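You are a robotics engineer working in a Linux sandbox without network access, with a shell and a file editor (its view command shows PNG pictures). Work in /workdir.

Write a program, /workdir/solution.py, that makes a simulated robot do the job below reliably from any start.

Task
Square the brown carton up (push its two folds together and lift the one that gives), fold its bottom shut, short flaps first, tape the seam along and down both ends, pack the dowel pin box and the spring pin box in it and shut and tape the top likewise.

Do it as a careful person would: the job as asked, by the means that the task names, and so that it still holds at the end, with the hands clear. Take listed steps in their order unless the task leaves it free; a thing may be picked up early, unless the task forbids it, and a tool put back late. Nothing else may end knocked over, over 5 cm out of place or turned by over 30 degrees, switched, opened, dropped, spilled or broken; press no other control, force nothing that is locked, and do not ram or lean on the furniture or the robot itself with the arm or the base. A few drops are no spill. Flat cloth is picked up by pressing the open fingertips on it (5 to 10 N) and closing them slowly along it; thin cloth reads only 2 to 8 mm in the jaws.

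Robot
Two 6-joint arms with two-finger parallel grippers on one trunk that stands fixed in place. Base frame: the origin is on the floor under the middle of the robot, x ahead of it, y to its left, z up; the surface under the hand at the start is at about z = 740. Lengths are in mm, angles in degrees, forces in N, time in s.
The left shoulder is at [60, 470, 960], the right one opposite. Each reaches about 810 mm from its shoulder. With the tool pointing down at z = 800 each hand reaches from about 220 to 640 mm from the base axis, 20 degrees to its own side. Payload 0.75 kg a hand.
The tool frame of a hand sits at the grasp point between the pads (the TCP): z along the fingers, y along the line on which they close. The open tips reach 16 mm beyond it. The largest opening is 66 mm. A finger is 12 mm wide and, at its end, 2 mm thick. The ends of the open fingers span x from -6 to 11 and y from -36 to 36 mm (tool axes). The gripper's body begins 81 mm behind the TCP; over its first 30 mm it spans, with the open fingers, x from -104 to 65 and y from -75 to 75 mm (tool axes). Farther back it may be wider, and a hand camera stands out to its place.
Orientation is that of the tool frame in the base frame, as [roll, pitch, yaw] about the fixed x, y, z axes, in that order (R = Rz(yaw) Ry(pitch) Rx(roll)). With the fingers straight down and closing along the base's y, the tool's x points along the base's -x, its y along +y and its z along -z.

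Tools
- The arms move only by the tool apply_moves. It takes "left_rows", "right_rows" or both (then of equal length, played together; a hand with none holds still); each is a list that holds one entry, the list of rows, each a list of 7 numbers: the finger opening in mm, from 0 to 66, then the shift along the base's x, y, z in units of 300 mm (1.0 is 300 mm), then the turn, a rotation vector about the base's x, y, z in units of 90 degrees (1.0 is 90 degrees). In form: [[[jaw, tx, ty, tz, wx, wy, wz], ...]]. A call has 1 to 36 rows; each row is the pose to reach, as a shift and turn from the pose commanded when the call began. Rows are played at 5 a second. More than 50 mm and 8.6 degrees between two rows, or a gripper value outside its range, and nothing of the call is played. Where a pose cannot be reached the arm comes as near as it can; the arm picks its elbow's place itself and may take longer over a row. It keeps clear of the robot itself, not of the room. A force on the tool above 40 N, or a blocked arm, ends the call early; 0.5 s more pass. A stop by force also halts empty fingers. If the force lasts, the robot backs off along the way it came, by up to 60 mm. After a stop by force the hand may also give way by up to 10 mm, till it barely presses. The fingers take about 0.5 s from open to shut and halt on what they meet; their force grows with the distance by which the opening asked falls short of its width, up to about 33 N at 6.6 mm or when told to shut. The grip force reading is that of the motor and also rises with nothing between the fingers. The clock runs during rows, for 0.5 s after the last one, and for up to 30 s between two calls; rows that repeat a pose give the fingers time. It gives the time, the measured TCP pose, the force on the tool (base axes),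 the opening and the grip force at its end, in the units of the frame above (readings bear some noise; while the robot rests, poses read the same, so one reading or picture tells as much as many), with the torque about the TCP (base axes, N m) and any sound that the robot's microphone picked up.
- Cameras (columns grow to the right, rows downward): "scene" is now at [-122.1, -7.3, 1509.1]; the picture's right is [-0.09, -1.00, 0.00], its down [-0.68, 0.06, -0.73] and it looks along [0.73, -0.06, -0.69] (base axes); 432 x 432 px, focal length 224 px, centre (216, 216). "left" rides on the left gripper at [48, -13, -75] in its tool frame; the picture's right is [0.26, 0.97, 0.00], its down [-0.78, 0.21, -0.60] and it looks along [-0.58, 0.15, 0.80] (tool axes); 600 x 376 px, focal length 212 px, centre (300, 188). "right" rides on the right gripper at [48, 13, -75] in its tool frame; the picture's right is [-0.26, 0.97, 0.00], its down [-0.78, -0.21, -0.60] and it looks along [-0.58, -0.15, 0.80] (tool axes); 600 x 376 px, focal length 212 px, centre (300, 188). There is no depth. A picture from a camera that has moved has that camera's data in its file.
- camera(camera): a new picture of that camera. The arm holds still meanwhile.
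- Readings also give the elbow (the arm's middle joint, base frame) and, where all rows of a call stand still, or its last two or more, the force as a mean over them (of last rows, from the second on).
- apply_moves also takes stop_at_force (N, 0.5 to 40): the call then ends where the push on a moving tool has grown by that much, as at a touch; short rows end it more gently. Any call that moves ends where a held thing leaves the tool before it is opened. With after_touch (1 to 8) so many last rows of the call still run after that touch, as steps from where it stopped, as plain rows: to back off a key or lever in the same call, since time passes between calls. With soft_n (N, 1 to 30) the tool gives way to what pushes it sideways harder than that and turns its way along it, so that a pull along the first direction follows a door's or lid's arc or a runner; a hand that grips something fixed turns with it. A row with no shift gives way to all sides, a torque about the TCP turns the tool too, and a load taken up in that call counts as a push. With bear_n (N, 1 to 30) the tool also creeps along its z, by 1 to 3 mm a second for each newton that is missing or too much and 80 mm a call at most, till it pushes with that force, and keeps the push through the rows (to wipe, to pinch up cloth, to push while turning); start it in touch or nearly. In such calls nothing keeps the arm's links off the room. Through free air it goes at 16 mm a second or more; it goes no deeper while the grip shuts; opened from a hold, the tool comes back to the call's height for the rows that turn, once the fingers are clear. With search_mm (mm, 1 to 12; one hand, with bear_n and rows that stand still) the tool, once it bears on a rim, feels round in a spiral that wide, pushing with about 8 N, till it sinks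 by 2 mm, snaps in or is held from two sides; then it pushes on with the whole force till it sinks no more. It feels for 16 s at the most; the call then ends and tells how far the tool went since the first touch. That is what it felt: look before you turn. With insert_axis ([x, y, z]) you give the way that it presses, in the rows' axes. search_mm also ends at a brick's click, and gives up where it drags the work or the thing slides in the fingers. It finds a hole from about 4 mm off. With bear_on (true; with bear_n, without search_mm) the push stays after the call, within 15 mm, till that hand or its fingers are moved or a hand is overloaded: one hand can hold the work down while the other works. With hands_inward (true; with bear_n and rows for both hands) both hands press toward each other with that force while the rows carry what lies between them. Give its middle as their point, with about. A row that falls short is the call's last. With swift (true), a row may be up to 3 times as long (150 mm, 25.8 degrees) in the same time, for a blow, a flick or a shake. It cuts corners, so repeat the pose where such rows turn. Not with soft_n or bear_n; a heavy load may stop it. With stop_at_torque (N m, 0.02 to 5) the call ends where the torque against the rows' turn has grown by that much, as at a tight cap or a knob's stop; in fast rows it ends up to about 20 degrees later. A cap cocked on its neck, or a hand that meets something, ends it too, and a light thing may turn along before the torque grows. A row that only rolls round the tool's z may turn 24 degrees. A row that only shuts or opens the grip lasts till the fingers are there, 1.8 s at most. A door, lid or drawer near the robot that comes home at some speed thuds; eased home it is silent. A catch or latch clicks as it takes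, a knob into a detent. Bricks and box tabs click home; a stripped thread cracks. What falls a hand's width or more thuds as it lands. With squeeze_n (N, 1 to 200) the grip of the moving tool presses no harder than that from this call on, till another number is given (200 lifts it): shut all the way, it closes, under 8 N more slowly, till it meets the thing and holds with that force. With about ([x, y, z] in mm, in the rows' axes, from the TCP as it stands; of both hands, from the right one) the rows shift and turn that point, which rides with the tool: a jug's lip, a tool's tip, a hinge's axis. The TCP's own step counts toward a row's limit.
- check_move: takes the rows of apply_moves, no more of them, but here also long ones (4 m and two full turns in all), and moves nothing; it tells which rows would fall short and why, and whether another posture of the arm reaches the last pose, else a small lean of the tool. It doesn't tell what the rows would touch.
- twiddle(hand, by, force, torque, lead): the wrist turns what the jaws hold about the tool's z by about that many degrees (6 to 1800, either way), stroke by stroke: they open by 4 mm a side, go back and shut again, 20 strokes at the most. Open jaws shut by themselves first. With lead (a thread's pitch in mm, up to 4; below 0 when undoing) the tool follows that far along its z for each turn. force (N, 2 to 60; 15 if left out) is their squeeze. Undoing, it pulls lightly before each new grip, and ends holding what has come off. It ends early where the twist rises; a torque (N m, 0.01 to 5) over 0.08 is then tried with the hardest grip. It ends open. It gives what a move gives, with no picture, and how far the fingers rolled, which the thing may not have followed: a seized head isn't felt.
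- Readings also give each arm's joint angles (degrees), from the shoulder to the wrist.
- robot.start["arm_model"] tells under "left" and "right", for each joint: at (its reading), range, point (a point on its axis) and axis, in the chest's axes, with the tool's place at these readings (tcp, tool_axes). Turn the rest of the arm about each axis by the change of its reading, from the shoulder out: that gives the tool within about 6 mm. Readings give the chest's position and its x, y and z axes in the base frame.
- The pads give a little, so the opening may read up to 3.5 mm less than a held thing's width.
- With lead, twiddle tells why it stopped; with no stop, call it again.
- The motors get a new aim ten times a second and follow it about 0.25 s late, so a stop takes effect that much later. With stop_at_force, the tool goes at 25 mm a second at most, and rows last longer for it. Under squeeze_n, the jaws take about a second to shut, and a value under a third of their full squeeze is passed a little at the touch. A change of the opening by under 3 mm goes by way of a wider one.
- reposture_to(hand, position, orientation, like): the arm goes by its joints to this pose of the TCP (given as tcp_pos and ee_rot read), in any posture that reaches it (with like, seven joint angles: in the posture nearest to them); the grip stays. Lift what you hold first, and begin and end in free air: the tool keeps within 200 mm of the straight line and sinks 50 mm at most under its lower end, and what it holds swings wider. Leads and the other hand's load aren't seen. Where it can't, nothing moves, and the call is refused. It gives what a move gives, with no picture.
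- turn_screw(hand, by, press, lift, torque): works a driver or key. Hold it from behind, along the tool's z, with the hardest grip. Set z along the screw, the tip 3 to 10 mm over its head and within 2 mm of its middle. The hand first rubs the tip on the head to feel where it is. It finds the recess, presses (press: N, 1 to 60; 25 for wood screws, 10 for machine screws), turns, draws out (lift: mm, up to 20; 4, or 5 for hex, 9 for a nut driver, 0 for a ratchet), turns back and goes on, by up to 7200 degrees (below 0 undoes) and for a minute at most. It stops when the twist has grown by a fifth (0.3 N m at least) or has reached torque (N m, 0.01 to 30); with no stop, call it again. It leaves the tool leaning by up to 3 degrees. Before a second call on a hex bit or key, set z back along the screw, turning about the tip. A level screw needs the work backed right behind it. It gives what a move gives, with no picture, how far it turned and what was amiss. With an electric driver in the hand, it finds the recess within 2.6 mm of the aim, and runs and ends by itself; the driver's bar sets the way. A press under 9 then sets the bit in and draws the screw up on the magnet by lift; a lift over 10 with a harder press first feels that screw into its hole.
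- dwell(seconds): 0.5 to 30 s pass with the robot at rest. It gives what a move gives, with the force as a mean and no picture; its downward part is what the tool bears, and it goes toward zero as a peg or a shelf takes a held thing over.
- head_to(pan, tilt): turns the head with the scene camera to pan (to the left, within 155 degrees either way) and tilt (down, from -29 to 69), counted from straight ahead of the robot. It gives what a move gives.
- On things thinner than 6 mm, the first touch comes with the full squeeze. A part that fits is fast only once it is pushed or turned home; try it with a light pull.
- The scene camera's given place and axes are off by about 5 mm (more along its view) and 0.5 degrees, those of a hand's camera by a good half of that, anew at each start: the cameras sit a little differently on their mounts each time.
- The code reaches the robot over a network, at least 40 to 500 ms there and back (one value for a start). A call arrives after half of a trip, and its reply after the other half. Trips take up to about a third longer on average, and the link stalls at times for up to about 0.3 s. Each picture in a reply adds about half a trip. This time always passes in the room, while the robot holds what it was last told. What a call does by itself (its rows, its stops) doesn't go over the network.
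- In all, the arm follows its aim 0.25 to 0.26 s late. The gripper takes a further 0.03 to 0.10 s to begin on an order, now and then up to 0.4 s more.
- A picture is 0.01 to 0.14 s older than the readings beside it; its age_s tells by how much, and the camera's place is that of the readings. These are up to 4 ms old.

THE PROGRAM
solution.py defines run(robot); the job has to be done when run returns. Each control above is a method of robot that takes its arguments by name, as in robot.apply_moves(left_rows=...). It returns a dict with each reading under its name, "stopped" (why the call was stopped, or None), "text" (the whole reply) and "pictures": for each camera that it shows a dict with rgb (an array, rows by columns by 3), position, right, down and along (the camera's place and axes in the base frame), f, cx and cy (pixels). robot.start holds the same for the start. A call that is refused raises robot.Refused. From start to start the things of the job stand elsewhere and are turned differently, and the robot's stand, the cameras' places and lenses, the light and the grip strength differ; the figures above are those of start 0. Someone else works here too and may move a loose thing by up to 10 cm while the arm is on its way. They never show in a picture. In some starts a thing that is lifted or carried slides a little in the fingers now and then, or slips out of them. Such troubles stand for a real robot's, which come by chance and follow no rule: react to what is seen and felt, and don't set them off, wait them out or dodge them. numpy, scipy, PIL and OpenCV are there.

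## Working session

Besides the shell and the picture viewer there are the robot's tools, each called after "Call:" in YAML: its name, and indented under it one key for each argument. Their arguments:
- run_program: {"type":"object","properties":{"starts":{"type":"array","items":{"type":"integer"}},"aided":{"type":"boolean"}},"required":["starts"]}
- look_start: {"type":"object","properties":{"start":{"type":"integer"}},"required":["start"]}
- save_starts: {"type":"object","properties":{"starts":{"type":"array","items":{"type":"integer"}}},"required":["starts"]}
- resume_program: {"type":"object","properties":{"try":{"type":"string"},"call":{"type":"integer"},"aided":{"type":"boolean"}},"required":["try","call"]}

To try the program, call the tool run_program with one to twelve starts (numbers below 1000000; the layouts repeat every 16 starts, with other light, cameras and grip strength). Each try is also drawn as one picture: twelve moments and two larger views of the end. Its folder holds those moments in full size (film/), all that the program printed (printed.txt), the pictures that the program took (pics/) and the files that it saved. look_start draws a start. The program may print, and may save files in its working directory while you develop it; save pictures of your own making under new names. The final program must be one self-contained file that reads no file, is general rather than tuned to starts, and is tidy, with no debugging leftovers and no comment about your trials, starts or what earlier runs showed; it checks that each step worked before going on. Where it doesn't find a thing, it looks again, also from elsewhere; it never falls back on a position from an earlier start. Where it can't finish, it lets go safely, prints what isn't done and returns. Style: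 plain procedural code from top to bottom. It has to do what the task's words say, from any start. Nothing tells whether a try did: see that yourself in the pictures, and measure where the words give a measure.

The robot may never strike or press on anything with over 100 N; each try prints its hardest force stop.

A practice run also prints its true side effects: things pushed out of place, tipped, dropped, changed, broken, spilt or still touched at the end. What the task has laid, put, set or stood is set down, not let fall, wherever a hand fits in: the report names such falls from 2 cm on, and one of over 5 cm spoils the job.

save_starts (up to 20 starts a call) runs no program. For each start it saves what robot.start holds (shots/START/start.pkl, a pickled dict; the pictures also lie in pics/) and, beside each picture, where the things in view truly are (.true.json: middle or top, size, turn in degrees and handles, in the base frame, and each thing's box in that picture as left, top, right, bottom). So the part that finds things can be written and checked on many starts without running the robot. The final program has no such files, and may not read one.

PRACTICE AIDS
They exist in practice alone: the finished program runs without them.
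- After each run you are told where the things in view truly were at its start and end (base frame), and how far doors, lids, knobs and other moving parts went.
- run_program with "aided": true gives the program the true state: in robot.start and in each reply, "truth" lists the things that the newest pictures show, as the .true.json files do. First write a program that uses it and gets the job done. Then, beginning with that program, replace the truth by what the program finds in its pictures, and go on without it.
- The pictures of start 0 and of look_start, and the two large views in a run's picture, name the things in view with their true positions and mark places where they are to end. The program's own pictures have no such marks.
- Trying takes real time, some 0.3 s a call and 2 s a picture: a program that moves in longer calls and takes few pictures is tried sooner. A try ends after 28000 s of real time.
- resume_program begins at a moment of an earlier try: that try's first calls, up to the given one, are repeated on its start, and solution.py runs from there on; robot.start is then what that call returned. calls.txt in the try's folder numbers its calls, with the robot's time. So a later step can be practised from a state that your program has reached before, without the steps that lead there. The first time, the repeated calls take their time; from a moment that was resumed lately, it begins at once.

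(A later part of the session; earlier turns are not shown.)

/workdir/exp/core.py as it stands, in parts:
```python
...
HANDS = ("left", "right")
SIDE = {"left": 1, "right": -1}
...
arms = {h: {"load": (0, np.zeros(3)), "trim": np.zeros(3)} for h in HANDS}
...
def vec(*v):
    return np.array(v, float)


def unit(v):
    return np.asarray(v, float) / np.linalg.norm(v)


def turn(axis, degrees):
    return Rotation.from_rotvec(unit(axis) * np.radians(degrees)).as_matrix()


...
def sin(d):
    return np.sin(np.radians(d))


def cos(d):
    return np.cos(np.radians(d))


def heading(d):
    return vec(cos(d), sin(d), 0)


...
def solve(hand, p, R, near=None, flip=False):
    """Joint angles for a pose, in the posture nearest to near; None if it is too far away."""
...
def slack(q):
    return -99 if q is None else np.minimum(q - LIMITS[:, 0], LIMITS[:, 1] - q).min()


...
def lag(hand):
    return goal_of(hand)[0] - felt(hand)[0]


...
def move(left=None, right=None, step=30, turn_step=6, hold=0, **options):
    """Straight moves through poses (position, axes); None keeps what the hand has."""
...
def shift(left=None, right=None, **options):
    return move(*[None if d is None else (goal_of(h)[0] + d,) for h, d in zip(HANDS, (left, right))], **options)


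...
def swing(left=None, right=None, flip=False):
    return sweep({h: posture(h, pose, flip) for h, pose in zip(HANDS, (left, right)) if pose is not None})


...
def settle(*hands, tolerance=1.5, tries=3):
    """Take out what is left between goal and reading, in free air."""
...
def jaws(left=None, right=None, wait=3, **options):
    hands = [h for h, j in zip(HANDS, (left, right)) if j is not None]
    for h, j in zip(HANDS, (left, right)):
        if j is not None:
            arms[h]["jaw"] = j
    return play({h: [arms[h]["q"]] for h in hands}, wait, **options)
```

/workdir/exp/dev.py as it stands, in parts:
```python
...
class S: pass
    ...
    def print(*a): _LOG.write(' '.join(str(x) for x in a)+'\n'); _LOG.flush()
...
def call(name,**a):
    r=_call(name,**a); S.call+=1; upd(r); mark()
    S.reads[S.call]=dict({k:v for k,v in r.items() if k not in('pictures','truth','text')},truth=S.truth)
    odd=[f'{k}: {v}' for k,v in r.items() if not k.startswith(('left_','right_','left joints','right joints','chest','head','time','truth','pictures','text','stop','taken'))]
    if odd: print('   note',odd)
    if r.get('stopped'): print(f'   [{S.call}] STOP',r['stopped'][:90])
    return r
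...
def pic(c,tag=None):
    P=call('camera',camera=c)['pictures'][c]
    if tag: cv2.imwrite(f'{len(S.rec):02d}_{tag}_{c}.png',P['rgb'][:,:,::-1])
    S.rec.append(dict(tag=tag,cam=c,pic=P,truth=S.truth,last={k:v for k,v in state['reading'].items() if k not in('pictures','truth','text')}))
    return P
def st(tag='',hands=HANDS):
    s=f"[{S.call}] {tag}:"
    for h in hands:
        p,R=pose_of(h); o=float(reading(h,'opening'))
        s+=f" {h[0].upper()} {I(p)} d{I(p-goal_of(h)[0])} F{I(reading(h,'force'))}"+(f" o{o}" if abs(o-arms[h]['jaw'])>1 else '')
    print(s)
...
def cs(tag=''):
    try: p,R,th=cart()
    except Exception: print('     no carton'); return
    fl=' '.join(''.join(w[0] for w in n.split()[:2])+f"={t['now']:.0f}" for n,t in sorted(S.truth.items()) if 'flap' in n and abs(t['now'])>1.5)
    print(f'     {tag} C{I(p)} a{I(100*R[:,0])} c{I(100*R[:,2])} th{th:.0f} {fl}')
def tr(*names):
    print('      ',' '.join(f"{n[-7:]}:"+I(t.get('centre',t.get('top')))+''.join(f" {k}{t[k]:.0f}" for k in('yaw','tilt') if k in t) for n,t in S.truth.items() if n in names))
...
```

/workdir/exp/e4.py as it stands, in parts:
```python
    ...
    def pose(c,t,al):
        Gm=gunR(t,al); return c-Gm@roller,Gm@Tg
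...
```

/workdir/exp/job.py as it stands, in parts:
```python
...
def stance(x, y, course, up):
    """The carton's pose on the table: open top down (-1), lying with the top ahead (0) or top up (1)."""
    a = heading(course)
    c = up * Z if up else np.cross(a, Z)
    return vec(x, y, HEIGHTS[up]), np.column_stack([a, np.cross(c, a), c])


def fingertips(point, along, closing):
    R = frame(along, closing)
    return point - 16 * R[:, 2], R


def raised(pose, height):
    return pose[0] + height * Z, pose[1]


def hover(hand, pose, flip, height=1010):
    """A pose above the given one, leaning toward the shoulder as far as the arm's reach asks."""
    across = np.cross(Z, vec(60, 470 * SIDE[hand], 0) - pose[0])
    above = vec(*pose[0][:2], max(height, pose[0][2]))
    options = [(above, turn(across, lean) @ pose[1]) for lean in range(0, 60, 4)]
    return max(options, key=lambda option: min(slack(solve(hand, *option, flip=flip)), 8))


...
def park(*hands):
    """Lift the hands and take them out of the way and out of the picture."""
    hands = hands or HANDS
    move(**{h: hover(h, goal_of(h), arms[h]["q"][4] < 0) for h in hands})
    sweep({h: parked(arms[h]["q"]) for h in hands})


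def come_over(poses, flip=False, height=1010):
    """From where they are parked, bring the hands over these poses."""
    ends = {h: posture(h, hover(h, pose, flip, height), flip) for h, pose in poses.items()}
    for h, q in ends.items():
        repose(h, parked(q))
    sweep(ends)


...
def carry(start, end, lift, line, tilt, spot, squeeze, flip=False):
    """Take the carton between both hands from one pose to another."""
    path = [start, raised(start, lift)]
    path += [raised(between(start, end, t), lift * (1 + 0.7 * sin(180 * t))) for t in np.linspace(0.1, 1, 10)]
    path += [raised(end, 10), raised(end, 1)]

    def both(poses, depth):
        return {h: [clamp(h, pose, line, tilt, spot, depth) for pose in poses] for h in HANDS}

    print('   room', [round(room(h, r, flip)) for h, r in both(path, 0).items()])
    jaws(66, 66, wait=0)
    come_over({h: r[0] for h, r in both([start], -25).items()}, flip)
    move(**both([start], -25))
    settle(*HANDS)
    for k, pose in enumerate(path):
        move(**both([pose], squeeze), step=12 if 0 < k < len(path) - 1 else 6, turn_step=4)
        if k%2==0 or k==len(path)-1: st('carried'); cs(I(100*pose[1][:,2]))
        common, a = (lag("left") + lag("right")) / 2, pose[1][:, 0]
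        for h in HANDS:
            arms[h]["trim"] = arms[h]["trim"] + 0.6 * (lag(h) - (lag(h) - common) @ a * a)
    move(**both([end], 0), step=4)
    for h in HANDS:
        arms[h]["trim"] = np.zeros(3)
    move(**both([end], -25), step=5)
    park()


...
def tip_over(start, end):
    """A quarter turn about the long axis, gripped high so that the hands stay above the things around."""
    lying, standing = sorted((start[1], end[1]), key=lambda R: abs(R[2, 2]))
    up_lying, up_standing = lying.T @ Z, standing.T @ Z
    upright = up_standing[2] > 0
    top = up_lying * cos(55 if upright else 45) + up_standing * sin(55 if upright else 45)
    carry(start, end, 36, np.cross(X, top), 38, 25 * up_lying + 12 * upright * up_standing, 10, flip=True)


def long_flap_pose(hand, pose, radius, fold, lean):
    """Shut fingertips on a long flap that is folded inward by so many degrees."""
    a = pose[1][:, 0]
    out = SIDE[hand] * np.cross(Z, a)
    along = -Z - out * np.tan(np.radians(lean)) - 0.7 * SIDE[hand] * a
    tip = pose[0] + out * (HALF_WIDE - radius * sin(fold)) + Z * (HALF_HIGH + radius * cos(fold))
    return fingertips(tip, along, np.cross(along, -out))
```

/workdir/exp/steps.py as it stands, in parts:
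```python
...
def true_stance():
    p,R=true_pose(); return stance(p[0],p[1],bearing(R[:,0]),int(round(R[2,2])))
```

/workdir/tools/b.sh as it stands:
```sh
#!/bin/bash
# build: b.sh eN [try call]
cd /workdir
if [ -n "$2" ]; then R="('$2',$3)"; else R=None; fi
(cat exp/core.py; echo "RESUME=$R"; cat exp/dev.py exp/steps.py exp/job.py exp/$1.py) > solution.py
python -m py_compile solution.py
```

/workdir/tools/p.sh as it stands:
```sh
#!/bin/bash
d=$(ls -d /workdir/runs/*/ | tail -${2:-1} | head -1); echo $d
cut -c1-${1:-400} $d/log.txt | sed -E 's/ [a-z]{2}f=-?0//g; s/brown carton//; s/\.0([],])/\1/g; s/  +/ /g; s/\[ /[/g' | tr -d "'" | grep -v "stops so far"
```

```bash
cd /workdir && cat tools/layouts.py | head -40; python tools/layouts.py
```

```text
import json,glob,numpy as np
for s in range(16):
    T={}
    for f in glob.glob(f'shots/{s}/pics/*.true.json'):
        for t in json.load(open(f))['things']: T[t['name']]=t
    g=next((t for n,t in T.items() if 'tape gun' in n),dict(name='none tape gun',centre=[0,0],yaw=0)); i=T['brown carton inside']; th=i['yaw']+90; u=np.array([np.cos(np.radians(th)),np.sin(np.radians(th))]); v=np.array([-u[1],u[0]])
    c=np.array(i['top'][:2])+45*u-70*v
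    r=f"{s:2d} {g['name'][:-9]} {g['centre'][0]:.0f},{g['centre'][1]:.0f} y{g['yaw']:.0f} flat {c[0]:.0f},{c[1]:.0f} th{th:.0f}"
    for n in('dowel','spring'):
        b=T.get(n+' pin box')
        if b:
            p=np.array(b['centre'][:2]); d=min(np.linalg.norm(p-[60,470*k]) for k in(1,-1)); k=1 if p[1]>0 else -1
            be=np.degrees(np.arctan2(p[1]-470*k,p[0]-60))
            r+=f" | {n[0]} {p[0]:.0f},{p[1]:.0f} yaw{b['yaw']:.0f} d{d:.0f} rel{(b['yaw']-be+90)%180-90:.0f}"
    print(r,[ (n,t['centre'][:2]) for n,t in T.items() if not any(w in n for w in('carton','pin box','tape gun')) and 'centre' in t and t['centre'][1]>-480])
 0 red 415,239 y2 flat 388,-109 th-11 | d 597,88 yaw96 d659 rel-49 | s 580,-133 yaw153 d620 rel-60 []
 1 red 415,139 y2 flat 377,-110 th0 | d 626,-119 yaw172 d666 rel-40 | s 625,-216 yaw-158 d619 rel-2 []
 2 none 0,0 y0 flat 341,-13 th-8 | d 593,161 yaw121 d616 rel-29 | s 483,-173 yaw66 d517 rel31 []
 3 red 410,440 y2 flat 432,183 th29 | d 632,224 yaw175 d623 rel18 | s 548,-23 yaw112 d662 rel70 [('short sleeve', [562.0, -448.0]), ('feed roller', [502.0, -392.0])]
 4 red 415,289 y2 flat 377,40 th0 | d 615,125 yaw81 d653 rel-67 | s 554,-173 yaw53 d576 rel22 []
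 5 red 415,239 y2 flat 377,-10 th0 | d 586,10 yaw-95 d699 rel-54 | s 627,-136 yaw40 d658 rel9 []
 6 red 415,239 y2 flat 381,-104 th28 | d 590,51 yaw-166 d676 rel52 | s 637,-62 yaw-169 d707 rel-24 []
 7 red 415,339 y2 flat 317,29 th-1 | d 618,151 yaw77 d643 rel-73 | s 618,-65 yaw-155 d689 rel-11 []
 8 none 0,0 y0 flat 384,-75 th10 | d 594,82 yaw-163 d660 rel53 | s 585,-167 yaw-99 d606 rel51 []
 9 red 465,339 y2 flat 411,32 th-13 | d 655,101 yaw-58 d700 rel-26 | s 597,-150 yaw-152 d625 rel-3 []
10 red 430,336 y0 flat 399,-1 th11 | d 638,197 yaw149 d639 rel-6 | s 631,62 yaw-71 d702 rel-35 [('bronze bush', [502.0, -436.0])]
11 red 422,395 y4 flat 399,38 th-1 | d 597,185 yaw27 d608 rel55 | s 570,-1 yaw-54 d693 rel83 [('feed roller', [562.0, -392.0])]
12 red 415,439 y2 flat 380,157 th18 | d 608,69 yaw130 d679 rel-14 | s 575,235 yaw94 d566 rel-61 [('bronze bush', [502.0, -336.0]), ('feed roller', [562.0, -392.0])]
13 red 425,292 y2 flat 324,-11 th-12 | d 599,84 yaw-143 d663 rel73 | s 577,-148 yaw90 d609 rel58 []
14 red 428,344 y1 flat 394,86 th-9 | d 625,68 yaw-4 d693 rel31 | s 610,-81 yaw18 d674 rel-17 []
15 red 452,336 y-1 flat 419,88 th34 | d 588,194 yaw-9 d596 rel19 | s 557,-144 yaw173 d594 rel-40 []
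```

```bash
cd /workdir
python - <<'E'
s=open('exp/job.py').read()
old=s[s.index("        common, a = (lag"):s.index("    move(**both([end], 0), step=4)")]
new='''        a = pose[1][:, 0]
        lags = {h: lag(h) for h in HANDS}
        preload = np.mean([-SIDE[h] * (lags[h] + arms[h]["trim"]) @ a for h in HANDS])
        gap = (lags["left"] - lags["right"]) @ a / 2
        for h in HANDS:
            arms[h]["trim"] = arms[h]["trim"] + 0.6 * (lags[h] + SIDE[h] * (preload - squeeze - gap) * a)
'''
s=s.replace(old,new)
s=s.replace("25 * up_lying + 12 * upright * up_standing, 10,","22 * up_lying + 18 * upright * up_standing, 11,")
s+='''

def raking_pose(hand, point, lean):
    out = unit((point - vec(60, 470 * SIDE[hand], 0)) * [1, 1, 0])
    return fingertips(point, out * sin(lean) - Z * cos(lean), np.cross(Z, out))


def rake(hand, start, end):
    """Press the fingertips on a box's top and draw it from one place to another."""
    ahead = 8 * unit(start - end)
    lean = next(a for a in range(0, 60, 2) if slack(solve(hand, *raised(raking_pose(hand, start + ahead, a), 25))) > 6)
    down = raking_pose(hand, start + ahead, lean)
    jaws(**{hand: 18}, wait=0)
    come_over({hand: down})
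    move(**{hand: raised(down, 20)})
    settle(hand); st(f'lean {lean}',[hand])
    move(**{hand: raised(down, -9)}, step=6); st('press',[hand]); tr('dowel pin box','spring pin box')
    for t in (0.33,0.66,1):
        move(**{hand: (down[0] - 9 * Z + (end - start) * t,)}, step=10); st('drag',[hand]); tr('dowel pin box','spring pin box')
    shift(**{hand: 40 * Z + lag(hand) * [-1, -1, 0]}, step=10); tr('dowel pin box','spring pin box')
'''
open('exp/job.py','w').write(s)
E
cat > exp/e25.py <<'E'
def splay(pose):
    jaws(0,0,wait=0)
    def both(a,b): return dict(left=long_flap_pose('left',pose,*a),right=long_flap_pose('right',pose,*b))
    come_over(both((62,25,5),(62,25,5)))
    move(**both((62,25,5),(62,25,5))); settle(*HANDS); st('in'); cs()
    for w in [(56,5,5),(54,-10,5),(52,-20,5),(50,-32,5),(50,-45,3),(50,-58,3),(50,-70,0),(50,-85,0),(50,-100,0),(50,-112,0)]:
        move(**both(w,(max(w[0],50),max(w[1],-45),5)),step=6); st(str(w)); cs()
    call('dwell',seconds=3)
    move(**{h:[long_flap_pose(h,pose,*w) for w in W] for h,W in (('left',[(50,-85,0),(50,-60,3),(55,-30,3),(90,-10,5)]),('right',[(50,-30,5),(50,-15,5),(55,0,5),(90,5,5)]))},step=8); cs()
    park(); cs()
def box(n):
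    t=S.truth[n+' pin box']; return vec(*t['centre'][:2],774),t['yaw']
def main():
    tip_over(true_stance(),stance(340,-5,90,1)); cs(); tr('red tape gun')
    splay(true_stance()); pic('scene','splayed')
    rake('left',box('dowel')[0],vec(515,105,774)); park('left')
    rake('right',box('spring')[0],vec(515,-115,774)); park('right'); pic('scene','raked'); cs()
E
grep -n "camera" runs/058_start0/calls.txt | tail -5; tools/b.sh e25 runs/058_start0 256
```

```text
229:229 405.5 s camera
256:256 447.1 s camera
283:283 486.4 s camera
292:292 501.2 s camera
301:301 511.1 s camera
```

Call:
resume_program:
  try: "runs/058_start0"
  call: 256
  aided: true

```text
start 0: the program ran to its end; ended at 565 s after 75 calls; force stops 0; side effects: none; picture: runs/059_start0/film.png
truly, at the start (base frame, mm): dowel pin box middle [597.0, 88.0, 757.0], turned 96.0 degrees; brown carton inside top [357.0, -32.0, 813.0], turned -101.0 degrees; spring pin box middle [580.0, -133.0, 757.0], turned 153.0 degrees; brown carton back wall middle [374.0, -177.0, 751.0], turned to 178.0 degrees (shut 90.0, open 0.0); brown carton back top flap middle [459.0, -194.0, 751.0], turned to 0.0 degrees (shut 90.0, open 0.0); brown carton back bottom flap middle [289.0, -161.0, 751.0], turned to 0.0 degrees (shut 90.0, open 0.0); red tape gun middle [415.0, 239.0, 769.0], turned 2.0 degrees; brown carton left bottom flap middle [326.0, 5.0, 748.0], turned to 0.0 degrees (shut 90.0, open 0.0); brown carton left wall middle [407.0, -10.0, 748.0], turned to 2.0 degrees (shut 90.0, open 0.0); brown carton front bottom flap middle [316.0, -24.0, 742.0], turned to 0.0 degrees (shut 90.0, open 0.0); brown carton front top flap middle [486.0, -56.0, 742.0], turned to 0.0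 degrees (shut 90.0, open 0.0); brown carton left top flap middle [487.0, -26.0, 748.0], turned to 0.0 degrees (shut 90.0, open 0.0)
truly, at the end (base frame, mm): brown carton middle [414.0, -13.0, 798.0], turned -96.0 degrees; dowel pin box middle [542.0, 100.0, 757.0], turned 117.0 degrees; brown carton inside top [345.0, -6.0, 751.0], turned -96.0 degrees; spring pin box middle [522.0, -118.0, 757.0], turned 155.0 degrees; brown carton right top flap middle [329.0, -106.0, 878.0], turned to 0.2 degrees (shut 90.0, open 0.0); brown carton left top flap middle [350.0, 96.0, 878.0], turned to 0.0 degrees (shut 90.0, open 0.0); red tape gun middle [422.0, 226.0, 769.0], turned -1.0 degrees; bronze bush middle [502.0, -536.0, 757.0], turned 90.0 degrees; brown carton right wall middle [332.0, -107.0, 795.0], turned to 90.5 degrees (shut 90.0, open 0.0); brown carton front top flap middle [422.0, -14.0, 883.0], turned to -17.4 degrees (shut 90.0, open 0.0); brown carton left wall middle [353.0, 96.0, 795.0], turned to 90.5 degrees (shut 90.0, open 0.0); feed roller middle [502.0, -592.0, 759.0], turned 90.0 degrees; thumb nut middle [622.0, -536.0, 756.0], turned 90.0 degrees; feed roller middle [562.0, -592.0, 759.0], turned 90.0 degrees; brown carton right bottom flap middle [338.0, -71.0, 748.0], turned to 89.7 degrees (shut 90.0, open 0.0); long pillar middle [682.0, -536.0, 792.0], turned 90.0 degrees
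truly, parts that move: brown carton back wall turns from 90 (shut) to 0 (open) degrees: 178 at the start, 89.3 to 178 on the way, 89.5 at the end; brown carton back top flap turns from 90 (shut) to 0 (open) degrees: 0 at the start, -114.2 to 0.8 on the way, -65.1 at the end; brown carton back bottom flap turns from 90 (shut) to 0 (open) degrees: 0 at the start, 0 to 87.9 on the way, 87.8 at the end; brown carton left bottom flap turns from 90 (shut) to 0 (open) degrees: 0 at the start, 0 to 89.8 on the way, 89.7 at the end; brown carton left wall turns from 90 (shut) to 0 (open) degrees: 2 at the start, 2 to 90.7 on the way, 90.5 at the end; brown carton front bottom flap turns from 90 (shut) to 0 (open) degrees: 0 at the start, 0 to 90.1 on the way, 90 at the end; brown carton front top flap turns from 90 (shut) to 0 (open) degrees: 0 at the start, -36.4 to 1.4 on the way, -17.4 at the end; brown carton left top flap turns from 90 (shut) to 0 (open) degrees: 0 at the start, 0 to 0 on the way, 0 at the end
```

```bash
cd /workdir && tools/p.sh | sed 's/ bb=8[78]//; s/ fb=90//; s/ lb=90 rb=90//'
```

```text
/workdir/runs/059_start0/
 (front wall only) {name: , centre: [359, -18, 742], size: [200, 101, 4], yaw: -96, tilt: 0, foot_top_z: [740, 743]}
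 room [15, 25]
[263] carried: L (407,98,841) d(11,14,-1) F(-13,25,9) o64.8 R (378,-136,841) d(4,-11,0) F(-15,-24,12) o64.6
 (99,-10,0) C(365,-14,815) a(11,99,0) c(99,-11,-2) th91
[265] carried: L (391,99,886) d(3,13,-2) F(14,5,-5) R (369,-136,883) d(0,-12,-3) F(12,-7,-8)
 (98,-10,16) C(357,-15,854) a(9,100,2) c(99,-9,14) th91
[267] carried: L (372,102,902) d(0,13,0) F(12,7,-2) R (357,-135,898) d(1,-15,-1) F(13,-7,-6)
 (89,-8,45) C(353,-14,864) a(7,100,3) c(89,-8,45) th91
[269] carried: L (354,105,904) d(0,13,0) F(9,9,-3) R (346,-133,900) d(3,-15,0) F(15,-10,-8)
 (71,-5,71) C(349,-12,865) a(5,100,3) c(71,-6,70) th91
[271] carried: L (334,110,888) d(-2,14,-4) F(6,10,-5) R (334,-130,892) d(4,-15,3) F(16,-12,-6)
 (45,-3,89) C(345,-10,855) a(3,100,2) c(45,-3,89) th91
[273] carried: L (320,118,867) d(0,19,-2) F(-2,18,4) R (317,-129,866) d(0,-17,-2) F(8,-18,6)
 (16,-1,99) C(341,-5,836) a(9,99,6) c(17,-7,98) th91
[275] carried: L (312,122,828) d(0,22,0) F(-9,25,6) R (308,-129,828) d(-5,-19,0) F(0,-24,10)
 (0,0,100) C(336,-3,801) a(14,99,6) c(4,-6,100) th91
[276] carried: L (312,122,820) d(-1,22,0) F(-8,23,5) R (312,-126,828) d(-1,-16,8) F(-4,-22,15)
 (0,0,100) C(337,-2,797) a(12,99,2) c(4,-2,100) th91
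 C(335,-5,795) a(13,99,0) c(-4,0,100) th90
 ape gun:(422,226,769) yaw-1 tilt0
[288] in: L (289,9,912) d(-1,-1,-1) F(6,-9,-1) R (380,-19,912) d(0,1,0) F(-8,-8,1)
 C(335,-5,795) a(13,99,0) c(-3,0,100) th90
[289] (56, 5, 5): L (271,14,916) d(2,1,4) F(9,-10,-1) R (400,-20,912) d(-1,3,0) F(-14,-10,0)
 C(339,-5,795) a(11,99,0) c(1,0,100) th90 bt=-6 ft=-6
[290] (54, -10, 5): L (261,16,914) d(7,1,5) F(12,-12,-1) R (411,-20,910) d(-5,5,1) F(-15,-8,2)
 C(340,-4,795) a(10,99,0) c(1,0,100) th90 bt=-15 ft=-14
[291] (52, -20, 5): L (253,16,913) d(7,0,8) F(10,-9,0) R (419,-20,907) d(-5,6,2) F(-16,-9,2)
 C(342,-4,795) a(10,100,0) c(3,0,100) th90 bt=-26 ft=-17
[292] (50, -32, 5): L (243,17,907) d(5,0,9) F(10,-10,1) R (428,-21,903) d(-4,6,5) F(-16,-9,3)
 C(342,-4,795) a(10,100,0) c(4,0,100) th90 bt=-36 ft=-23
[293] (50, -45, 3): L (236,19,900) d(7,1,8) F(6,-3,8) R (438,-22,898) d(-3,6,6) F(-15,-9,4)
 C(341,-4,795) a(10,100,0) c(2,0,100) th90 bt=-42 ft=-36
[294] (50, -58, 3): L (229,18,891) d(6,0,8) F(6,-3,8) R (438,-22,897) d(-3,6,6) F(-15,-8,4)
 C(341,-4,795) a(10,100,0) c(2,0,100) th90 bt=-54 ft=-36
[295] (50, -70, 0): L (221,18,881) d(3,-1,8) F(0,5,7) R (438,-22,896) d(-3,6,5) F(-13,-8,4)
 C(341,-4,795) a(9,100,0) c(2,0,100) th90 bt=-69 ft=-36
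[296] (50, -85, 0): L (218,18,868) d(2,-2,8) F(3,-1,9) R (439,-22,896) d(-2,6,4) F(-12,-6,4)
 C(342,-4,795) a(9,100,0) c(3,0,100) th90 bt=-84 ft=-35
[297] (50, -100, 0): L (218,17,856) d(2,-2,9) F(2,-1,9) R (440,-22,896) d(-2,6,4) F(-10,-5,3)
 C(343,-5,795) a(9,100,0) c(4,0,100) th90 bt=-99 ft=-35
[298] (50, -112, 0): L (220,17,845) d(1,-2,8) F(-2,4,9) R (440,-22,896) d(-1,6,4) F(-11,-5,4)
 C(343,-4,795) a(10,100,0) c(4,0,100) th90 bt=-114 ft=-35
 C(347,-6,795) a(10,99,0) c(4,0,100) th90 bt=-65 ft=-18
 C(347,-6,795) a(10,99,0) c(4,0,100) th90 bt=-65 ft=-18
[309] lean 22: L (601,91,808) d(1,1,0) F(11,-8,2)
[310] press: L (604,89,790) d(4,-1,10) F(-12,7,12)
 pin box:(601,86,757) yaw95 tilt0 pin box:(586,-135,757) yaw154 tilt0
[311] drag: L (582,96,790) d(9,0,10) F(18,-12,0)
 pin box:(584,91,757) yaw103 tilt0 pin box:(586,-135,757) yaw154 tilt0
[312] drag: L (556,101,790) d(10,0,10) F(18,-11,0)
 pin box:(566,94,757) yaw112 tilt0 pin box:(586,-135,757) yaw154 tilt0
[313] drag: L (528,106,790) d(10,-1,10) F(16,-10,1)
 pin box:(543,100,757) yaw117 tilt0 pin box:(586,-135,757) yaw154 tilt0
 pin box:(542,100,757) yaw117 tilt0 pin box:(586,-135,757) yaw154 tilt0
[323] lean 12: R (591,-140,806) d(0,-1,-4) F(22,14,-3)
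[324] press: R (595,-138,794) d(4,1,13) F(8,6,16)
 pin box:(542,100,757) yaw117 tilt0 pin box:(589,-133,757) yaw154 tilt0
[325] drag: R (577,-134,794) d(10,-2,13) F(21,11,2)
 pin box:(542,100,757) yaw117 tilt0 pin box:(572,-130,757) yaw154 tilt0
[326] drag: R (552,-129,794) d(8,-3,13) F(19,11,3)
 pin box:(542,100,757) yaw117 tilt0 pin box:(548,-124,757) yaw155 tilt0
[327] drag: R (528,-123,794) d(8,-4,14) F(17,10,3)
 pin box:(542,100,757) yaw117 tilt0 pin box:(523,-118,757) yaw155 tilt0
 pin box:(542,100,757) yaw117 tilt0 pin box:(522,-118,757) yaw155 tilt0
 C(343,-5,795) a(10,99,0) c(-4,0,100) th90 bt=-65 ft=-17
```

```bash
cd /workdir
cat > exp/e26.py <<'E'
def box(n):
    t=S.truth[n+' pin box']; return vec(*t['centre'][:2],774),t['yaw']
def upright_hand(point, back):
    return fingertips(point, -Z, np.cross(Z, back))
def reachable(hand,pose,need=5):
    across = np.cross(Z, vec(60, 470 * SIDE[hand], 0) - pose[0])
    tip=pose[0]+16*pose[1][:,2]
    for lean in range(0,30,2):
        R=turn(across,lean)@pose[1]
        if slack(solve(hand,tip-16*R[:,2],R))>need: print('   lean',lean); return tip-16*R[:,2],R
def pack(h,n,pose,slot):
    top,yaw=box(n); e=heading(yaw); e=e*np.sign(e@(top-pose[0]))
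    grip=reachable(h,upright_hand(top+4*e-17*Z,e))
    jaws(**{h:66},wait=0); come_over({h:grip},height=980)
    move(**{h:raised(grip,70)}); settle(h); pic(h,'pre'); 
    move(**{h:raised(grip,30)}); settle(h); pic(h,'pre'); 
    move(**{h:grip},step=8); settle(h); st('at',[h]); tr(n+' pin box')
    jaws(**{h:0},wait=4); st('shut',[h]); tr(n+' pin box'); 
    move(**{h:raised(grip,60)},step=12); st('up',[h]); tr(n+' pin box')
    move(**{h:hover(h,grip,False,985)},step=20); st('high',[h]); tr(n+' pin box'); pic(h,'held')
    a=pose[1][:,0]; near=np.cross(Z,a)
    spot=vec(*pose[0][:2],751+17)+slot*29*a+4*near
    put=reachable(h,upright_hand(spot,near))
    swing(**{h:hover(h,put,False,985)}); settle(h); st('over',[h]); tr(n+' pin box'); pic(h,'over'); pic('scene','over')
    move(**{h:reachable(h,raised(put,120))},step=15); settle(h); st('enter',[h]); tr(n+' pin box'); cs(); pic(h,'enter')
    for z in (70,35,12,0):
        move(**{h:raised(put,z)},step=8); st(f'z{z}',[h]); tr(n+' pin box'); cs()
    jaws(**{h:51},wait=3); tr(n+' pin box')
    move(**{h:reachable(h,raised(put,120))},step=12); tr(n+' pin box'); cs()
    park(h)
def main():
    pack('left','dowel',true_stance(),1)
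    pack('right','spring',true_stance(),-1); pic('scene','end')
E
tail -1 runs/059_start0/calls.txt; tools/b.sh e26 runs/059_start0 330
```

```text
331 565.3 s camera
```

Call:
resume_program:
  try: "runs/059_start0"
  call: 330
  aided: true

```text
start 0: the program ran to its end; ended at 664 s after 73 calls; force stops 2, the hardest at 42 N; side effects: spring pin box was dropped, not set down; dowel pin box was let fall 3 cm into its place; spring pin box was let fall 5 cm into its place; picture: runs/060_start0/film.png
truly, at the start (base frame, mm): dowel pin box middle [597.0, 88.0, 757.0], turned 96.0 degrees; brown carton inside top [357.0, -32.0, 813.0], turned -101.0 degrees; spring pin box middle [580.0, -133.0, 757.0], turned 153.0 degrees; brown carton back wall middle [374.0, -177.0, 751.0], turned to 178.0 degrees (shut 90.0, open 0.0); brown carton back top flap middle [459.0, -194.0, 751.0], turned to 0.0 degrees (shut 90.0, open 0.0); brown carton back bottom flap middle [289.0, -161.0, 751.0], turned to 0.0 degrees (shut 90.0, open 0.0); red tape gun middle [415.0, 239.0, 769.0], turned 2.0 degrees; brown carton left bottom flap middle [326.0, 5.0, 748.0], turned to 0.0 degrees (shut 90.0, open 0.0); brown carton left wall middle [407.0, -10.0, 748.0], turned to 2.0 degrees (shut 90.0, open 0.0); brown carton front bottom flap middle [316.0, -24.0, 742.0], turned to 0.0 degrees (shut 90.0, open 0.0); brown carton front top flap middle [486.0, -56.0, 742.0], turned to 0.0 degrees (shut 90.0, open 0.0); brown carton left top flap middle [487.0, -26.0, 748.0], turned to 0.0 degrees (shut 90.0, open 0.0)
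truly, at the end (base frame, mm): brown carton middle [435.0, -15.0, 792.0], turned -83.0 degrees; dowel pin box middle [360.0, -23.0, 762.0], turned -170.0 degrees; spring pin box middle [384.0, -68.0, 771.0], turned 9.0 degrees; brown carton right top flap middle [378.0, -123.0, 876.0], turned to 1.5 degrees (shut 90.0, open 0.0); red tape gun middle [422.0, 226.0, 769.0], turned -1.0 degrees; brown carton left top flap middle [354.0, 69.0, 875.0], turned to 15.5 degrees (shut 90.0, open 0.0); brown carton right wall middle [377.0, -124.0, 794.0], turned to 90.4 degrees (shut 90.0, open 0.0); brown carton back top flap middle [295.0, -31.0, 882.0], turned to 1.4 degrees (shut 90.0, open 0.0); brown carton left wall middle [351.0, 78.0, 794.0], turned to 90.4 degrees (shut 90.0, open 0.0); brown carton front top flap middle [437.0, -15.0, 879.0], turned to -0.4 degrees (shut 90.0, open 0.0); feed roller middle [502.0, -592.0, 759.0], turned 90.0 degrees; brown carton right bottom flap middle [372.0, -89.0, 747.0], turned to 89.6 degrees (shut 90.0, open 0.0); feed roller middle [562.0, -592.0, 759.0], turned 90.0 degrees; thumb nut middle [622.0, -536.0, 756.0], turned 90.0 degrees; brown carton back wall middle [293.0, -32.0, 795.0], turned to 89.6 degrees (shut 90.0, open 0.0)
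truly, parts that move: brown carton back wall turns from 90 (shut) to 0 (open) degrees: 178 at the start, 89.3 to 178 on the way, 89.6 at the end; brown carton back top flap turns from 90 (shut) to 0 (open) degrees: 0 at the start, 0 to 1.4 on the way, 1.4 at the end; brown carton back bottom flap turns from 90 (shut) to 0 (open) degrees: 0 at the start, 0 to 87.7 on the way, 87.5 at the end; brown carton left bottom flap turns from 90 (shut) to 0 (open) degrees: 0 at the start, 0 to 89.7 on the way, 89.7 at the end; brown carton left wall turns from 90 (shut) to 0 (open) degrees: 2 at the start, 2 to 90.5 on the way, 90.4 at the end; brown carton front bottom flap turns from 90 (shut) to 0 (open) degrees: 0 at the start, 0 to 90.1 on the way, 89.9 at the end; brown carton front top flap turns from 90 (shut) to 0 (open) degrees: 0 at the start, -0.4 to 0 on the way, -0.4 at the end; brown carton left top flap turns from 90 (shut) to 0 (open) degrees: 0 at the start, 0 to 45.5 on the way, 15.5 at the end
```

```bash
cd /workdir && tools/p.sh | sed 's/ bb=8[78]//; s/ fb=90//; s/ lb=90 rb=90//' | tr '\n' ' ' | sed 's/\[\([0-9]\)/\n[\1/g'
```

```text
/workdir/runs/060_start0/  lean 4 
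[345] at: L (536,106,773) d(0,1,0) F(-7,6,3)  pin box:(539,101,757) yaw115 tilt0 
[346] shut: L (537,106,772) d(0,0,-1) F(6,-4,8) o44.8  pin box:(537,100,757) yaw115 tilt0 
[347] up: L (534,106,824) d(-2,0,-9) F(-1,1,-11) o44.8  pin box:(534,100,809) yaw114 tilt1 
[348] high: L (535,105,963) d(-1,0,-22) F(-6,5,-10) o44.8  pin box:(536,98,949) yaw114 tilt6  lean 0 
[354] over: L (356,3,986) d(-2,-1,1) F(-3,3,-9) o44.8  pin box:(354,-2,970) yaw-176 tilt8  lean 0 
[360] enter: L (359,5,905) d(1,1,1) F(-6,12,-5) o44.8  pin box:(358,-1,889) yaw-176 tilt8  C(360,-25,795) a(-10,99,0) c(-4,0,100) th90 lb=90 
[362] z70: L (358,3,854) d(0,-1,0) F(3,-3,2) o44.8  pin box:(357,-3,838) yaw-175 tilt8  C(360,-25,796) a(-10,99,0) c(-4,0,100) th90 
[363] z35: L (362,-1,842) d(3,-5,23) F(5,-8,21) o44.8  pin box:(361,-7,826) yaw-175 tilt7  C(361,-20,803) a(-10,99,-8) c(-5,8,100) th90 lb=90 lt=14 rb=90 
[364] z12: L (361,-8,834) d(3,-12,38) F(-1,-3,26) o44.8  pin box:(361,-15,818) yaw-176 tilt8  C(358,-9,816) a(-9,97,-24) c(-9,23,97) th90 lb=90 lt=42 rb=90 
[365] z0: L (362,-14,834) d(4,-17,50) F(0,-6,32) o44.8  pin box:(362,-21,818) yaw-176 tilt9  C(359,-9,815) a(-10,97,-23) c(-9,22,97) th90 lb=90 lt=45 rb=90  pin box:(359,-16,785) yaw-170 tilt14  lean 0  pin box:(360,-23,763) yaw-170 tilt3  C(362,-24,795) a(-11,99,0) c(-4,0,100) th90 lb=90 lt=16 rb=90  lean 0 
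[383] at: R (526,-120,774) d(1,0,1) F(22,17,-4)  pin box:(522,-118,757) yaw155 tilt0 
[384] shut: R (526,-120,774) d(0,0,1) F(-5,-4,0) o45.8  pin box:(521,-120,758) yaw155 tilt0 
[385] up: R (525,-121,831) d(0,-1,-2) F(-3,-2,-8) o45.8  pin box:(520,-121,815) yaw154 tilt0 
[386] high: R (525,-121,984) d(-1,-2,-1) F(-3,-2,-8) o45.8  pin box:(522,-119,967) yaw154 tilt8  lean 0 
[389] over: R (361,-53,984) d(0,0,-1) F(8,10,-2) o45.7  pin box:(369,-55,968) yaw6 tilt5  lean 0 
[393] enter: R (361,-53,904) d(0,0,1) F(3,3,3) o45.7  pin box:(369,-54,888) yaw6 tilt5  C(362,-24,795) a(-11,99,0) c(-4,0,100) th90 lb=90 lt=16 rb=90 
[395] z70: R (363,-53,854) d(2,0,0) F(3,4,3) o45.7  pin box:(371,-55,838) yaw6 tilt5  C(362,-24,795) a(-11,99,0) c(-4,0,100) th90 lb=90 lt=16 rb=90 
[396] z35: R (368,-51,839) d(7,2,20) F(5,9,24) o45.7  pin box:(375,-52,823) yaw7 tilt5  C(363,-23,795) a(-11,99,0) c(-2,0,100) th90 lb=90 lt=16 rb=90  
[397] STOP stopped in row 3 (right hand): the force on the tool passed its limit at 42 N (the reading 
[397] z12: R (372,-48,840) d(0,0,0) F(-1,-2,0) o45.7  pin box:(380,-48,824) yaw7 tilt6  C(364,-23,794) a(-12,99,0) c(0,0,100) th90 lb=90 lt=16 rb=90 rt=3  
[398] STOP stopped in row 8 (right hand): the force on the tool passed its limit at 42 N (the reading 
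[398] z0: R (369,-40,842) d(0,0,0) F(-1,-1,3) o45.7  pin box:(377,-40,825) yaw8 tilt7  C(362,-24,794) a(-13,99,0) c(-1,0,100) th90 lb=90 lt=16 rb=90 rt=7  pin box:(384,-68,771) yaw9 tilt90  lean 0  pin box:(384,-68,771) yaw9 tilt90  C(364,-23,794) a(-13,99,0) c(2,0,100) th90 lb=90 lt=16 rb=90 
```

```bash
cd /workdir
for e in 1 2 10 11; do echo "--- e$e"; cat exp/e$e.py; done; ls runs | head -14 | tr '\n' ' '; grep -c . runs/010_start0/solution.py; tail -32 runs/010_start0/solution.py | cut -c1-220
```

```text
--- e1
VIEWS=[([590,150,1000],[843,77,873],[0,0,1],22),
([620,150,1020],[843,77,930],[0,0,1],25),
([560,215,915],[550,210,770],[-1,1,0],20),
([600,215,900],[550,210,770],[-1,0.7,0],20),
([520,110,850],[540,210,770],[0,1,0],25),
([430,120,850],[440,220,770],[0,1,0],25),
([530,330,870],[540,210,770],[0,-1,0],25),
([200,230,900],[330,220,770],[1,0,0],25),
]
def run(robot):
    init(robot)
    for cam,tg,dn,up in VIEWS:
        p,R=look2('left',cam,tg,dn,up)
        if margin('left',p,R)<0: print('skip',cam); continue
        p0,R0=S.cmd['left']
        move({'left':([450,230,960],R0,66)})
        move({'left':([450,230,960],R,66)})
        r=move({'left':(p,R,66)}); print(p,r['left_tcp_pos'],r['left_ee_rot'])
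        r=robot.camera(camera='left')
--- e2
def run(robot):
    init(robot)
    v=Rz(-7)@Y; u=Rz(-7)@X
    RL=S.cmd['left'][1]; RR=S.cmd['right'][1]
    S.cmd['left']=(S.cmd['left'][0]-A(13,12,-4),RL); S.cmd['right']=(S.cmd['right'][0]-A(3,-16,-6),RR); S.jaw={'left':0,'right':0}
    cl=S.cmd['left'][0]
    lf=A(379,-131,743)+100*v+A(-3,-8,0)
    for th in (15,25,40,55,70,85,95):
        a=np.radians(th)
        p=lf-(200+140*np.cos(a)-6)*v+(140*np.sin(a)+8)*Z
        move(None,(p-16*RR[:,2],),step=6); st(f'arc{th}'); tr('brown carton')
    pic('left','b');pic('right','b');pic('scene','b')
    move(None,(S.cmd['right'][0]-30*v,),step=6); tr('brown carton')
    move(None,(S.cmd['right'][0]-60*v,),step=10); tr('brown carton')
    S.last=upd(robot.dwell(seconds=10)); tr('brown carton')
    pic('scene','c');
    dump()
--- e10
def main():
    p,R,th=cart(); cs()
    a=R[:,0]; hinge=p+46.5*Z; b=np.cross(a,Z)
    def P(h,r,phi,lean,w=66):
        out=SIDE[h]*a; d=-Z*cos(lean)-out*sin(lean); tip=hinge+out*(101.7-r*sin(phi))+Z*r*cos(phi)+8*b
        M=frame(d,a)
        return tip-16*d+SIDE[h]*M[:,1]*w/2,M
    W=[(62,-22,32),(58,-8,32),(52,5,32),(47,20,30),(42,45,25),(38,70,20),(36,90,15),(36,115,12),(38,130,10)]
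    for h in HANDS: print(room(h,[P(h,*w) for w in W]))
    shift(*[SIDE[h]*a*40+40*Z for h in HANDS]); jaws(66,66)
    swing(*[(P(h,*W[0])[0]+30*Z,P(h,*W[0])[1]) for h in HANDS])
    move(*[P(h,*W[0]) for h in HANDS]); settle(*HANDS)
    move(*[[P(h,*w) for w in W[1:7]] for h in HANDS],step=5); st(); cs()
    move(*[[P(h,*w) for w in W[7:]] for h in HANDS],step=5); st(); cs()
    for w,phi in ((45,132),(32,136),(24,146),(18,155),(14,162)):
        for h in HANDS: arms[h]['jaw']=w
        move(*[P(h,27/abs(cos(phi)),phi,8,w) for h in HANDS],step=5,hold=2); st(str(w)); cs(); print(reading('left','grip_force'))
    pic('left','in'); pic('scene','in')
    for h in HANDS: arms[h]['jaw']=66
    move(*[P(h,38,130,10) for h in HANDS],step=8)
    move(*[[P(h,30,90,10),P(h,90,10,20)] for h in HANDS],step=12); cs()
    pic('scene','out')
--- e11
def main():
    p,R,th=cart(); a=R[:,0]; b=np.cross(a,Z); hinge=p+50.5*Z
    def Q(h,r,phi,lean):
        out=-SIDE[h]*b; d=unit(-Z-out*np.tan(np.radians(lean))-SIDE[h]*a*0.7); tip=hinge+out*(71.7-r*sin(phi))+Z*r*cos(phi)
        return tip-16*d,frame(d,np.cross(d,-out))
    W=[(62,-20,25),(58,-8,25),(54,5,25),(51,20,25),(49,32,24),(47,45,22),(45,70,20),(44,90,20),(44,100,20)]
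    shift(*[SIDE[h]*a*60+30*Z for h in HANDS]); jaws(0,0)
    swing(*[(Q(h,*W[0])[0]+50*Z,Q(h,*W[0])[1]) for h in HANDS]); move(*[Q(h,*W[0]) for h in HANDS]); settle(*HANDS)
    for w in W[1:]:
        move(*[Q(h,*w) for h in HANDS],step=5); st(str(w)); cs()
        if np.linalg.norm(pose_of('left')[0]-goal_of('left')[0])>32: return
    pic('scene','shut')
    call('dwell',seconds=2); cs()
    move(*[[Q(h,50,60,20),Q(h,110,10,20)] for h in HANDS],step=12); cs()
    pic('scene','free')
002_start1 003_start0 004_start0 005_start4 006_start0 007_start11 007_start4 007_start5 008_start0 009_start0 010_start0 011_start0 012_start0 013_start0 195
    R=best('right',c,-Z,v)
    move(None,(c+70*Z,R,66)); move(None,(c+40*Z,),step=15); z=floor(['right']); st('press',['right'])
    move(None,(A(360,-220,S.cmd['right'][0][2]),Rz(-th)@R),step=10,astep=3); st('slid',['right']); tr('inside')
    move(None,(S.cmd['right'][0]+60*Z,)); pic('scene'); tr('inside')
    for hl,hr in ((1,5),(1,7),(2,3.5)):
        t=S.truth['inside']; th=t['yaw']+90
        u=Rz(th)@X; v=Rz(th)@Y
        fw=A(*t['top'][:2],740)+45*u
        lf=fw+100*v; cr=fw-100*v; rf=fw-240*v
        RL=best('left',lf,-Z-1.0*v,v)
        RR=best('right',rf,-Z+1.0*v,v)
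        tipL=lambda p: p-16*RL[:,2]
        tipR=lambda p: p-16*RR[:,2]
        if first:
            move((tipL(lf+15*v+60*Z),RL,0),(tipR(rf-15*v+60*Z),RR,0))
            move((tipL(lf+15*v+8*Z),),(tipR(rf-15*v+8*Z),),step=15); st('low')
            z=floor(['left','right']); st('floor'); print(z); first=False
        pl=tipL(lf+10*v); pl[2]=z['left']+hl; pr=tipR(rf-10*v); pr[2]=z['right']+hr
        move((pl+6*Z,),(pr+6*Z,),step=8)
        settle(pl+1*v,pr-1*v); settle(pl-5*v,pr+5*v); st(f'== {hl} {hr}')
        cl,cr=S.cmd['left'][0],S.cmd['right'][0]
        for d in (22,30):
            ok=move((cl-d*v,),(cr+d*v,),step=4); st(f'push{d}');  tr('brown carton')
            if not ok: break
        pic('left','a');pic('right','a')
        for zz in (30,):
            move(None,(cr+30*v+zz*Z,),step=5); st(f'up{zz}');  tr('brown carton')
        if S.truth['left wall']['now']>3: break
        move(None,(cr+30*v,),step=5)
        move((cl+15*v+3*Z,),(cr-15*v+3*Z,),step=8)
    pic('left','b');pic('right','b');pic('scene','b')
    dump()
```

```bash
cd /workdir && for e in 19 20 21 22 23; do echo "--- e$e"; cat exp/e$e.py | cut -c1-260; done; cat runs/010_start0/log.txt | cut -c1-200 | head -50
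```

```text
--- e19
def main():
    p,R,th=cart(); cs()
    shift(vec(0,100,60),vec(0,-100,60))
    R1=rz(38-bearing(R[:,0]))@R; p1=vec(338,-35,861.5)
    path=[(p,R),(p+8*Z,R)]+[(between((p,R),(p1,R1),t)[0]+8*Z,between((p,R),(p1,R1),t)[1]) for t in np.linspace(0.25,1,4)]+[(p1,R1)]
    def cp(h,p,R,sq,sg): return clamp_pose(h,p,R,Y,sq,sg,(0,0,-25),62)
    sg={h:max((1,-1),key=lambda s:room(h,[cp(h,*x,3,s) for x in path])) for h in HANDS}
    print(sg,[room(h,[cp(h,*x,3,sg[h]) for x in path]) for h in HANDS])
    o={h:cp(h,p,R,-25,sg[h]) for h in HANDS}
    swing(*[(o[h][0]+140*Z,o[h][1]) for h in HANDS]); jaws(66,66); move(*[o[h] for h in HANDS]); settle(*HANDS)
    move(*[cp(h,p,R,3,sg[h]) for h in HANDS],step=6)
    move(*[[cp(h,*x,3,sg[h]) for x in path[1:]] for h in HANDS],step=12,turn_step=4); st('turn'); cs()
    move(*[cp(h,p1,R1,-25,sg[h]) for h in HANDS],step=8); st('free'); cs()
    shift(vec(-40,30,150),vec(0,-30,150))
    swing((vec(360,250,1000),rz(180)@DOWN),(vec(350,-280,1050),DOWN))
    call('head_to',pan=5,tilt=52); cs()
    c,Rc,th=cart(); V['c']=c; V['t']=unit(Rc[:,0]*[1,1,0])
    g=S.truth['red tape gun']; H=np.array(g['handles'][0],float); V['H']=H
    p,R=gun_hand(0,H,g['yaw']-2)
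    arms['left']['jaw']=50
    move((p+40*Z,R)); settle('left'); move((p,R),step=10); settle('left'); st('at',['left'])
    jaws(0,wait=5); st('grip',['left'])
    move((p+120*Z,),step=10,hold=3); move((p+270*Z,),step=15,hold=3); st('lift',['left']); tr('red tape gun')
    V['Tg']=frame(vec(sin(46),0,-cos(46)),-Y); V['ro']=-V['Tg']@vec(135,26,131)
    print([round(room('left',[GP(*x)])) for x in((-150,-50,90),(-85,-50,90),(-85,10,80),(0,0,50),(130,0,25),(80,-55,25))])
    swing(GP(-150,90,70)); gs('up'); pic('scene','up')
    for x in ((-160,0,85),(-150,-45,90),(-140,-45,90),(-140,0,85),(-140,80,75),(-60,80,60),(20,80,50),(100,80,40),(150,80,30),(160,0,25),(150,-45,25),(150,-45,10),(150,-45,45),(160,-45,65),(160,80,65),(0,80,70),(-140,80,75)):
        move(GP(*x),step=12,turn_step=3); gs(str(x))
    pic('scene','end')
--- e20
def main():
    W=((-150,60,65),(-150,0,80),(-145,-45,90),(-135,-45,90),(-140,0,80),(-150,75,62),(-60,90,60),(20,90,50),(100,90,40),(150,90,30),(160,0,25),(150,-35,25),(150,-35,10),(150,-35,45),(160,-35,65),(160,90,65),(0,90,65),(-140,90,60))
    print([round(room('left',[GP(*x)])) for x in W])
    for x in W:
        move(GP(*x),step=12,turn_step=3); gs(str(x))
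    pic('scene','end')
--- e21
def brace(s,z=-30,lean=25):
    t=V['t']; l=np.cross(Z,t); d=-Z*cos(lean)+t*sin(lean)
    return V['c']+s*t+(z+52.3)*Z-16*d,frame(d,V['sb']*l)
def main():
    arms['left']['load']=(0.5,vec(55,-5,55)); V['ro']=V['Tg']@vec(130,19,135); sync('left')
    move(GP(-120,110,60,60)); gs('wait')
    V['sg']=sg=max((1,-1),key=lambda s:room('right',[bar(60,35,70,58,s),bar(60,15,0,58,s)]))
    for V['sb'] in(1,-1): print(V['sb'],room('right',[brace(-130,80),brace(-105)]),I(solve('right',*brace(-105))),brace(-105)[1][:,0])
    print(sg,room('right',[bar(60,35,70,58,sg),bar(60,15,0,58,sg)]),I(solve('right',*bar(60,15,0,58,sg))),bar(60,15,0,58,sg)[1][:,0])
    arms['right']['jaw']=0
    swing(None,bar(60,35,80,58,sg)); settle('right')
    move(None,[bar(60,lat,z,58,sg) for lat,z in((35,50),(30,30),(22,15),(15,0),(15,-6))],step=6); st('hold',['right']); cs()
    move([GP(-145,50,65),GP(-145,0,80),GP(-135,-55,90)],step=15,turn_step=4); gs('near'); pic('scene','near')
    for x in ((-115,-55,90),(-105,-55,90),(-95,-55,90),(-85,-55,90),(-85,-35,88),(-85,-15,85),(-92,-3,82),(-97,8,80),(-88,4,78),(-75,-6,75),(-45,-8,70),(-10,-8,62)):
        move(GP(*x),step=6,turn_step=2); gs(str(x))
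    cs(); pic('scene','top')
--- e22
def main():
    sg=V['sg']; V['sb']=1
    move(None,[bar(70,15,25,58,sg),bar(70,-60,60,58,sg),bar(40,-150,80,45,sg)]); cs()
    for x in ((20,-8,55),(60,-8,48)):
        move(GP(*x),step=6,turn_step=2); gs(str(x))
    cs(); c,R,_=cart(); V['c']=c
    l=np.cross(Z,V['t']); arms['right']['jaw']=66
    p,R=brace(-135,60); swing(None,(p-130*l,R)); move(None,[(p,R),brace(-125,-25)]); settle('right'); move(None,brace(-108,-25),step=6); st('brace',['right']); cs(); pic('scene','brace')
    for x in ((95,-6,42),(118,0,35),(130,-2,30),(115,-12,28),(95,-14,26),(85,-18,25),(80,-28,25),(80,-42,25),(80,-58,25),(85,-58,35),(90,-58,50),(95,-58,62),(100,-58,75),(135,-50,75),(160,20,65)):
        move(GP(*x),step=6,turn_step=2); gs(str(x))
        if x[1]<-15: cs()
    move(GP(100,110,60,200)); move(None,brace(-140,80)); pic('scene','done')
    put_gun(V['H']); see_end(1,'far')
--- e23
def main():
    c,R,_=cart(); V['c']=c; V['t']=unit(R[:,0]*[1,1,0])
    print([round(room('left',[GP(*x)])) for x in((126,0,3),(100,-55,3),(100,-55,-5))])
    for x in ((90,-8,44,-4),(110,-8,40,-4),(128,-8,36,-4),(124,0,3,-4),(114,-3,3,-4),(108,-3,3,-4),(104,-3,3,-4),(104,-15,3,-4),(100,-15,3,-4),(100,-28,3,-4),(96,-28,3,-4),(96,-42,3,-4),(96,-55,3,-4),(106,-55,10,-4),(110,-55,55,-4),(108,-55,65,-4),(106,-55,78,
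        move(GP(*x),step=5,turn_step=3); gs(str(x))
    cs()
    move([GP(135,-50,75),GP(160,20,65),GP(100,110,60,200)]); move(None,brace(-140,80)); pic('scene','done')
    put_gun(V['H']); see_end(1,'far')
[8] press: R (387,-111,771) d(-1,-2,6) F(0,0,6)
[9] slid: R (360,-216,770) d(0,4,5) F(8,11,4)
       bbf=0 btf=0 bw=178 fbf=0 ftf=0 lbf=0 ltf=0 lw=2 inside:(317,-141,813) yaw-92
       bbf=0 btf=0 bw=178 fbf=0 ftf=0 lbf=0 ltf=0 lw=2 inside:(315,-145,813) yaw-91
[13] low: L (356,-15,762) d(-6,4,3) F(-7,8,6) R (347,-412,765) d(-8,1,6) F(-7,1,6)
[19] floor: L (359,-18,753) d(-3,1,5) F(-8,10,10) R (351,-412,751) d(-5,0,10) F(-10,-2,20)
{'left': np.float64(752.8), 'right': np.float64(751.3)}
[26] == 1 5: L (362,-29,753) d(-3,5,1) F(-6,9,5) R (357,-402,756) d(2,-2,8) F(4,-2,4)
   note ['stops so far: 1, the hardest at 40 N']
   STOP stopped in row 6 (left hand): the force on the tool passed its limit at 40 N (the readings are from after the stop); the commanded pose is now the measured one
[27] push22: L (373,-35,756) d(0,0,0) F(3,-2,1) R (358,-402,754) d(0,0,0) F(-1,-3,0)
       bbf=0 btf=0 bw=178 fbf=0 ftf=0 lbf=0 ltf=0 lw=2 
   note ['stops so far: 1, the hardest at 40 N']
[30] up30: L (386,-23,752) d(13,12,-4) F(2,15,7) R (358,-386,772) d(3,-16,-6) F(5,-31,-5)
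       bbf=0 btf=0 bw=172 fbf=0 lbf=0 ltf=0 lw=8 rbf=0 rw=8 carton:(379,-131,743) yaw-97 tilt1
```

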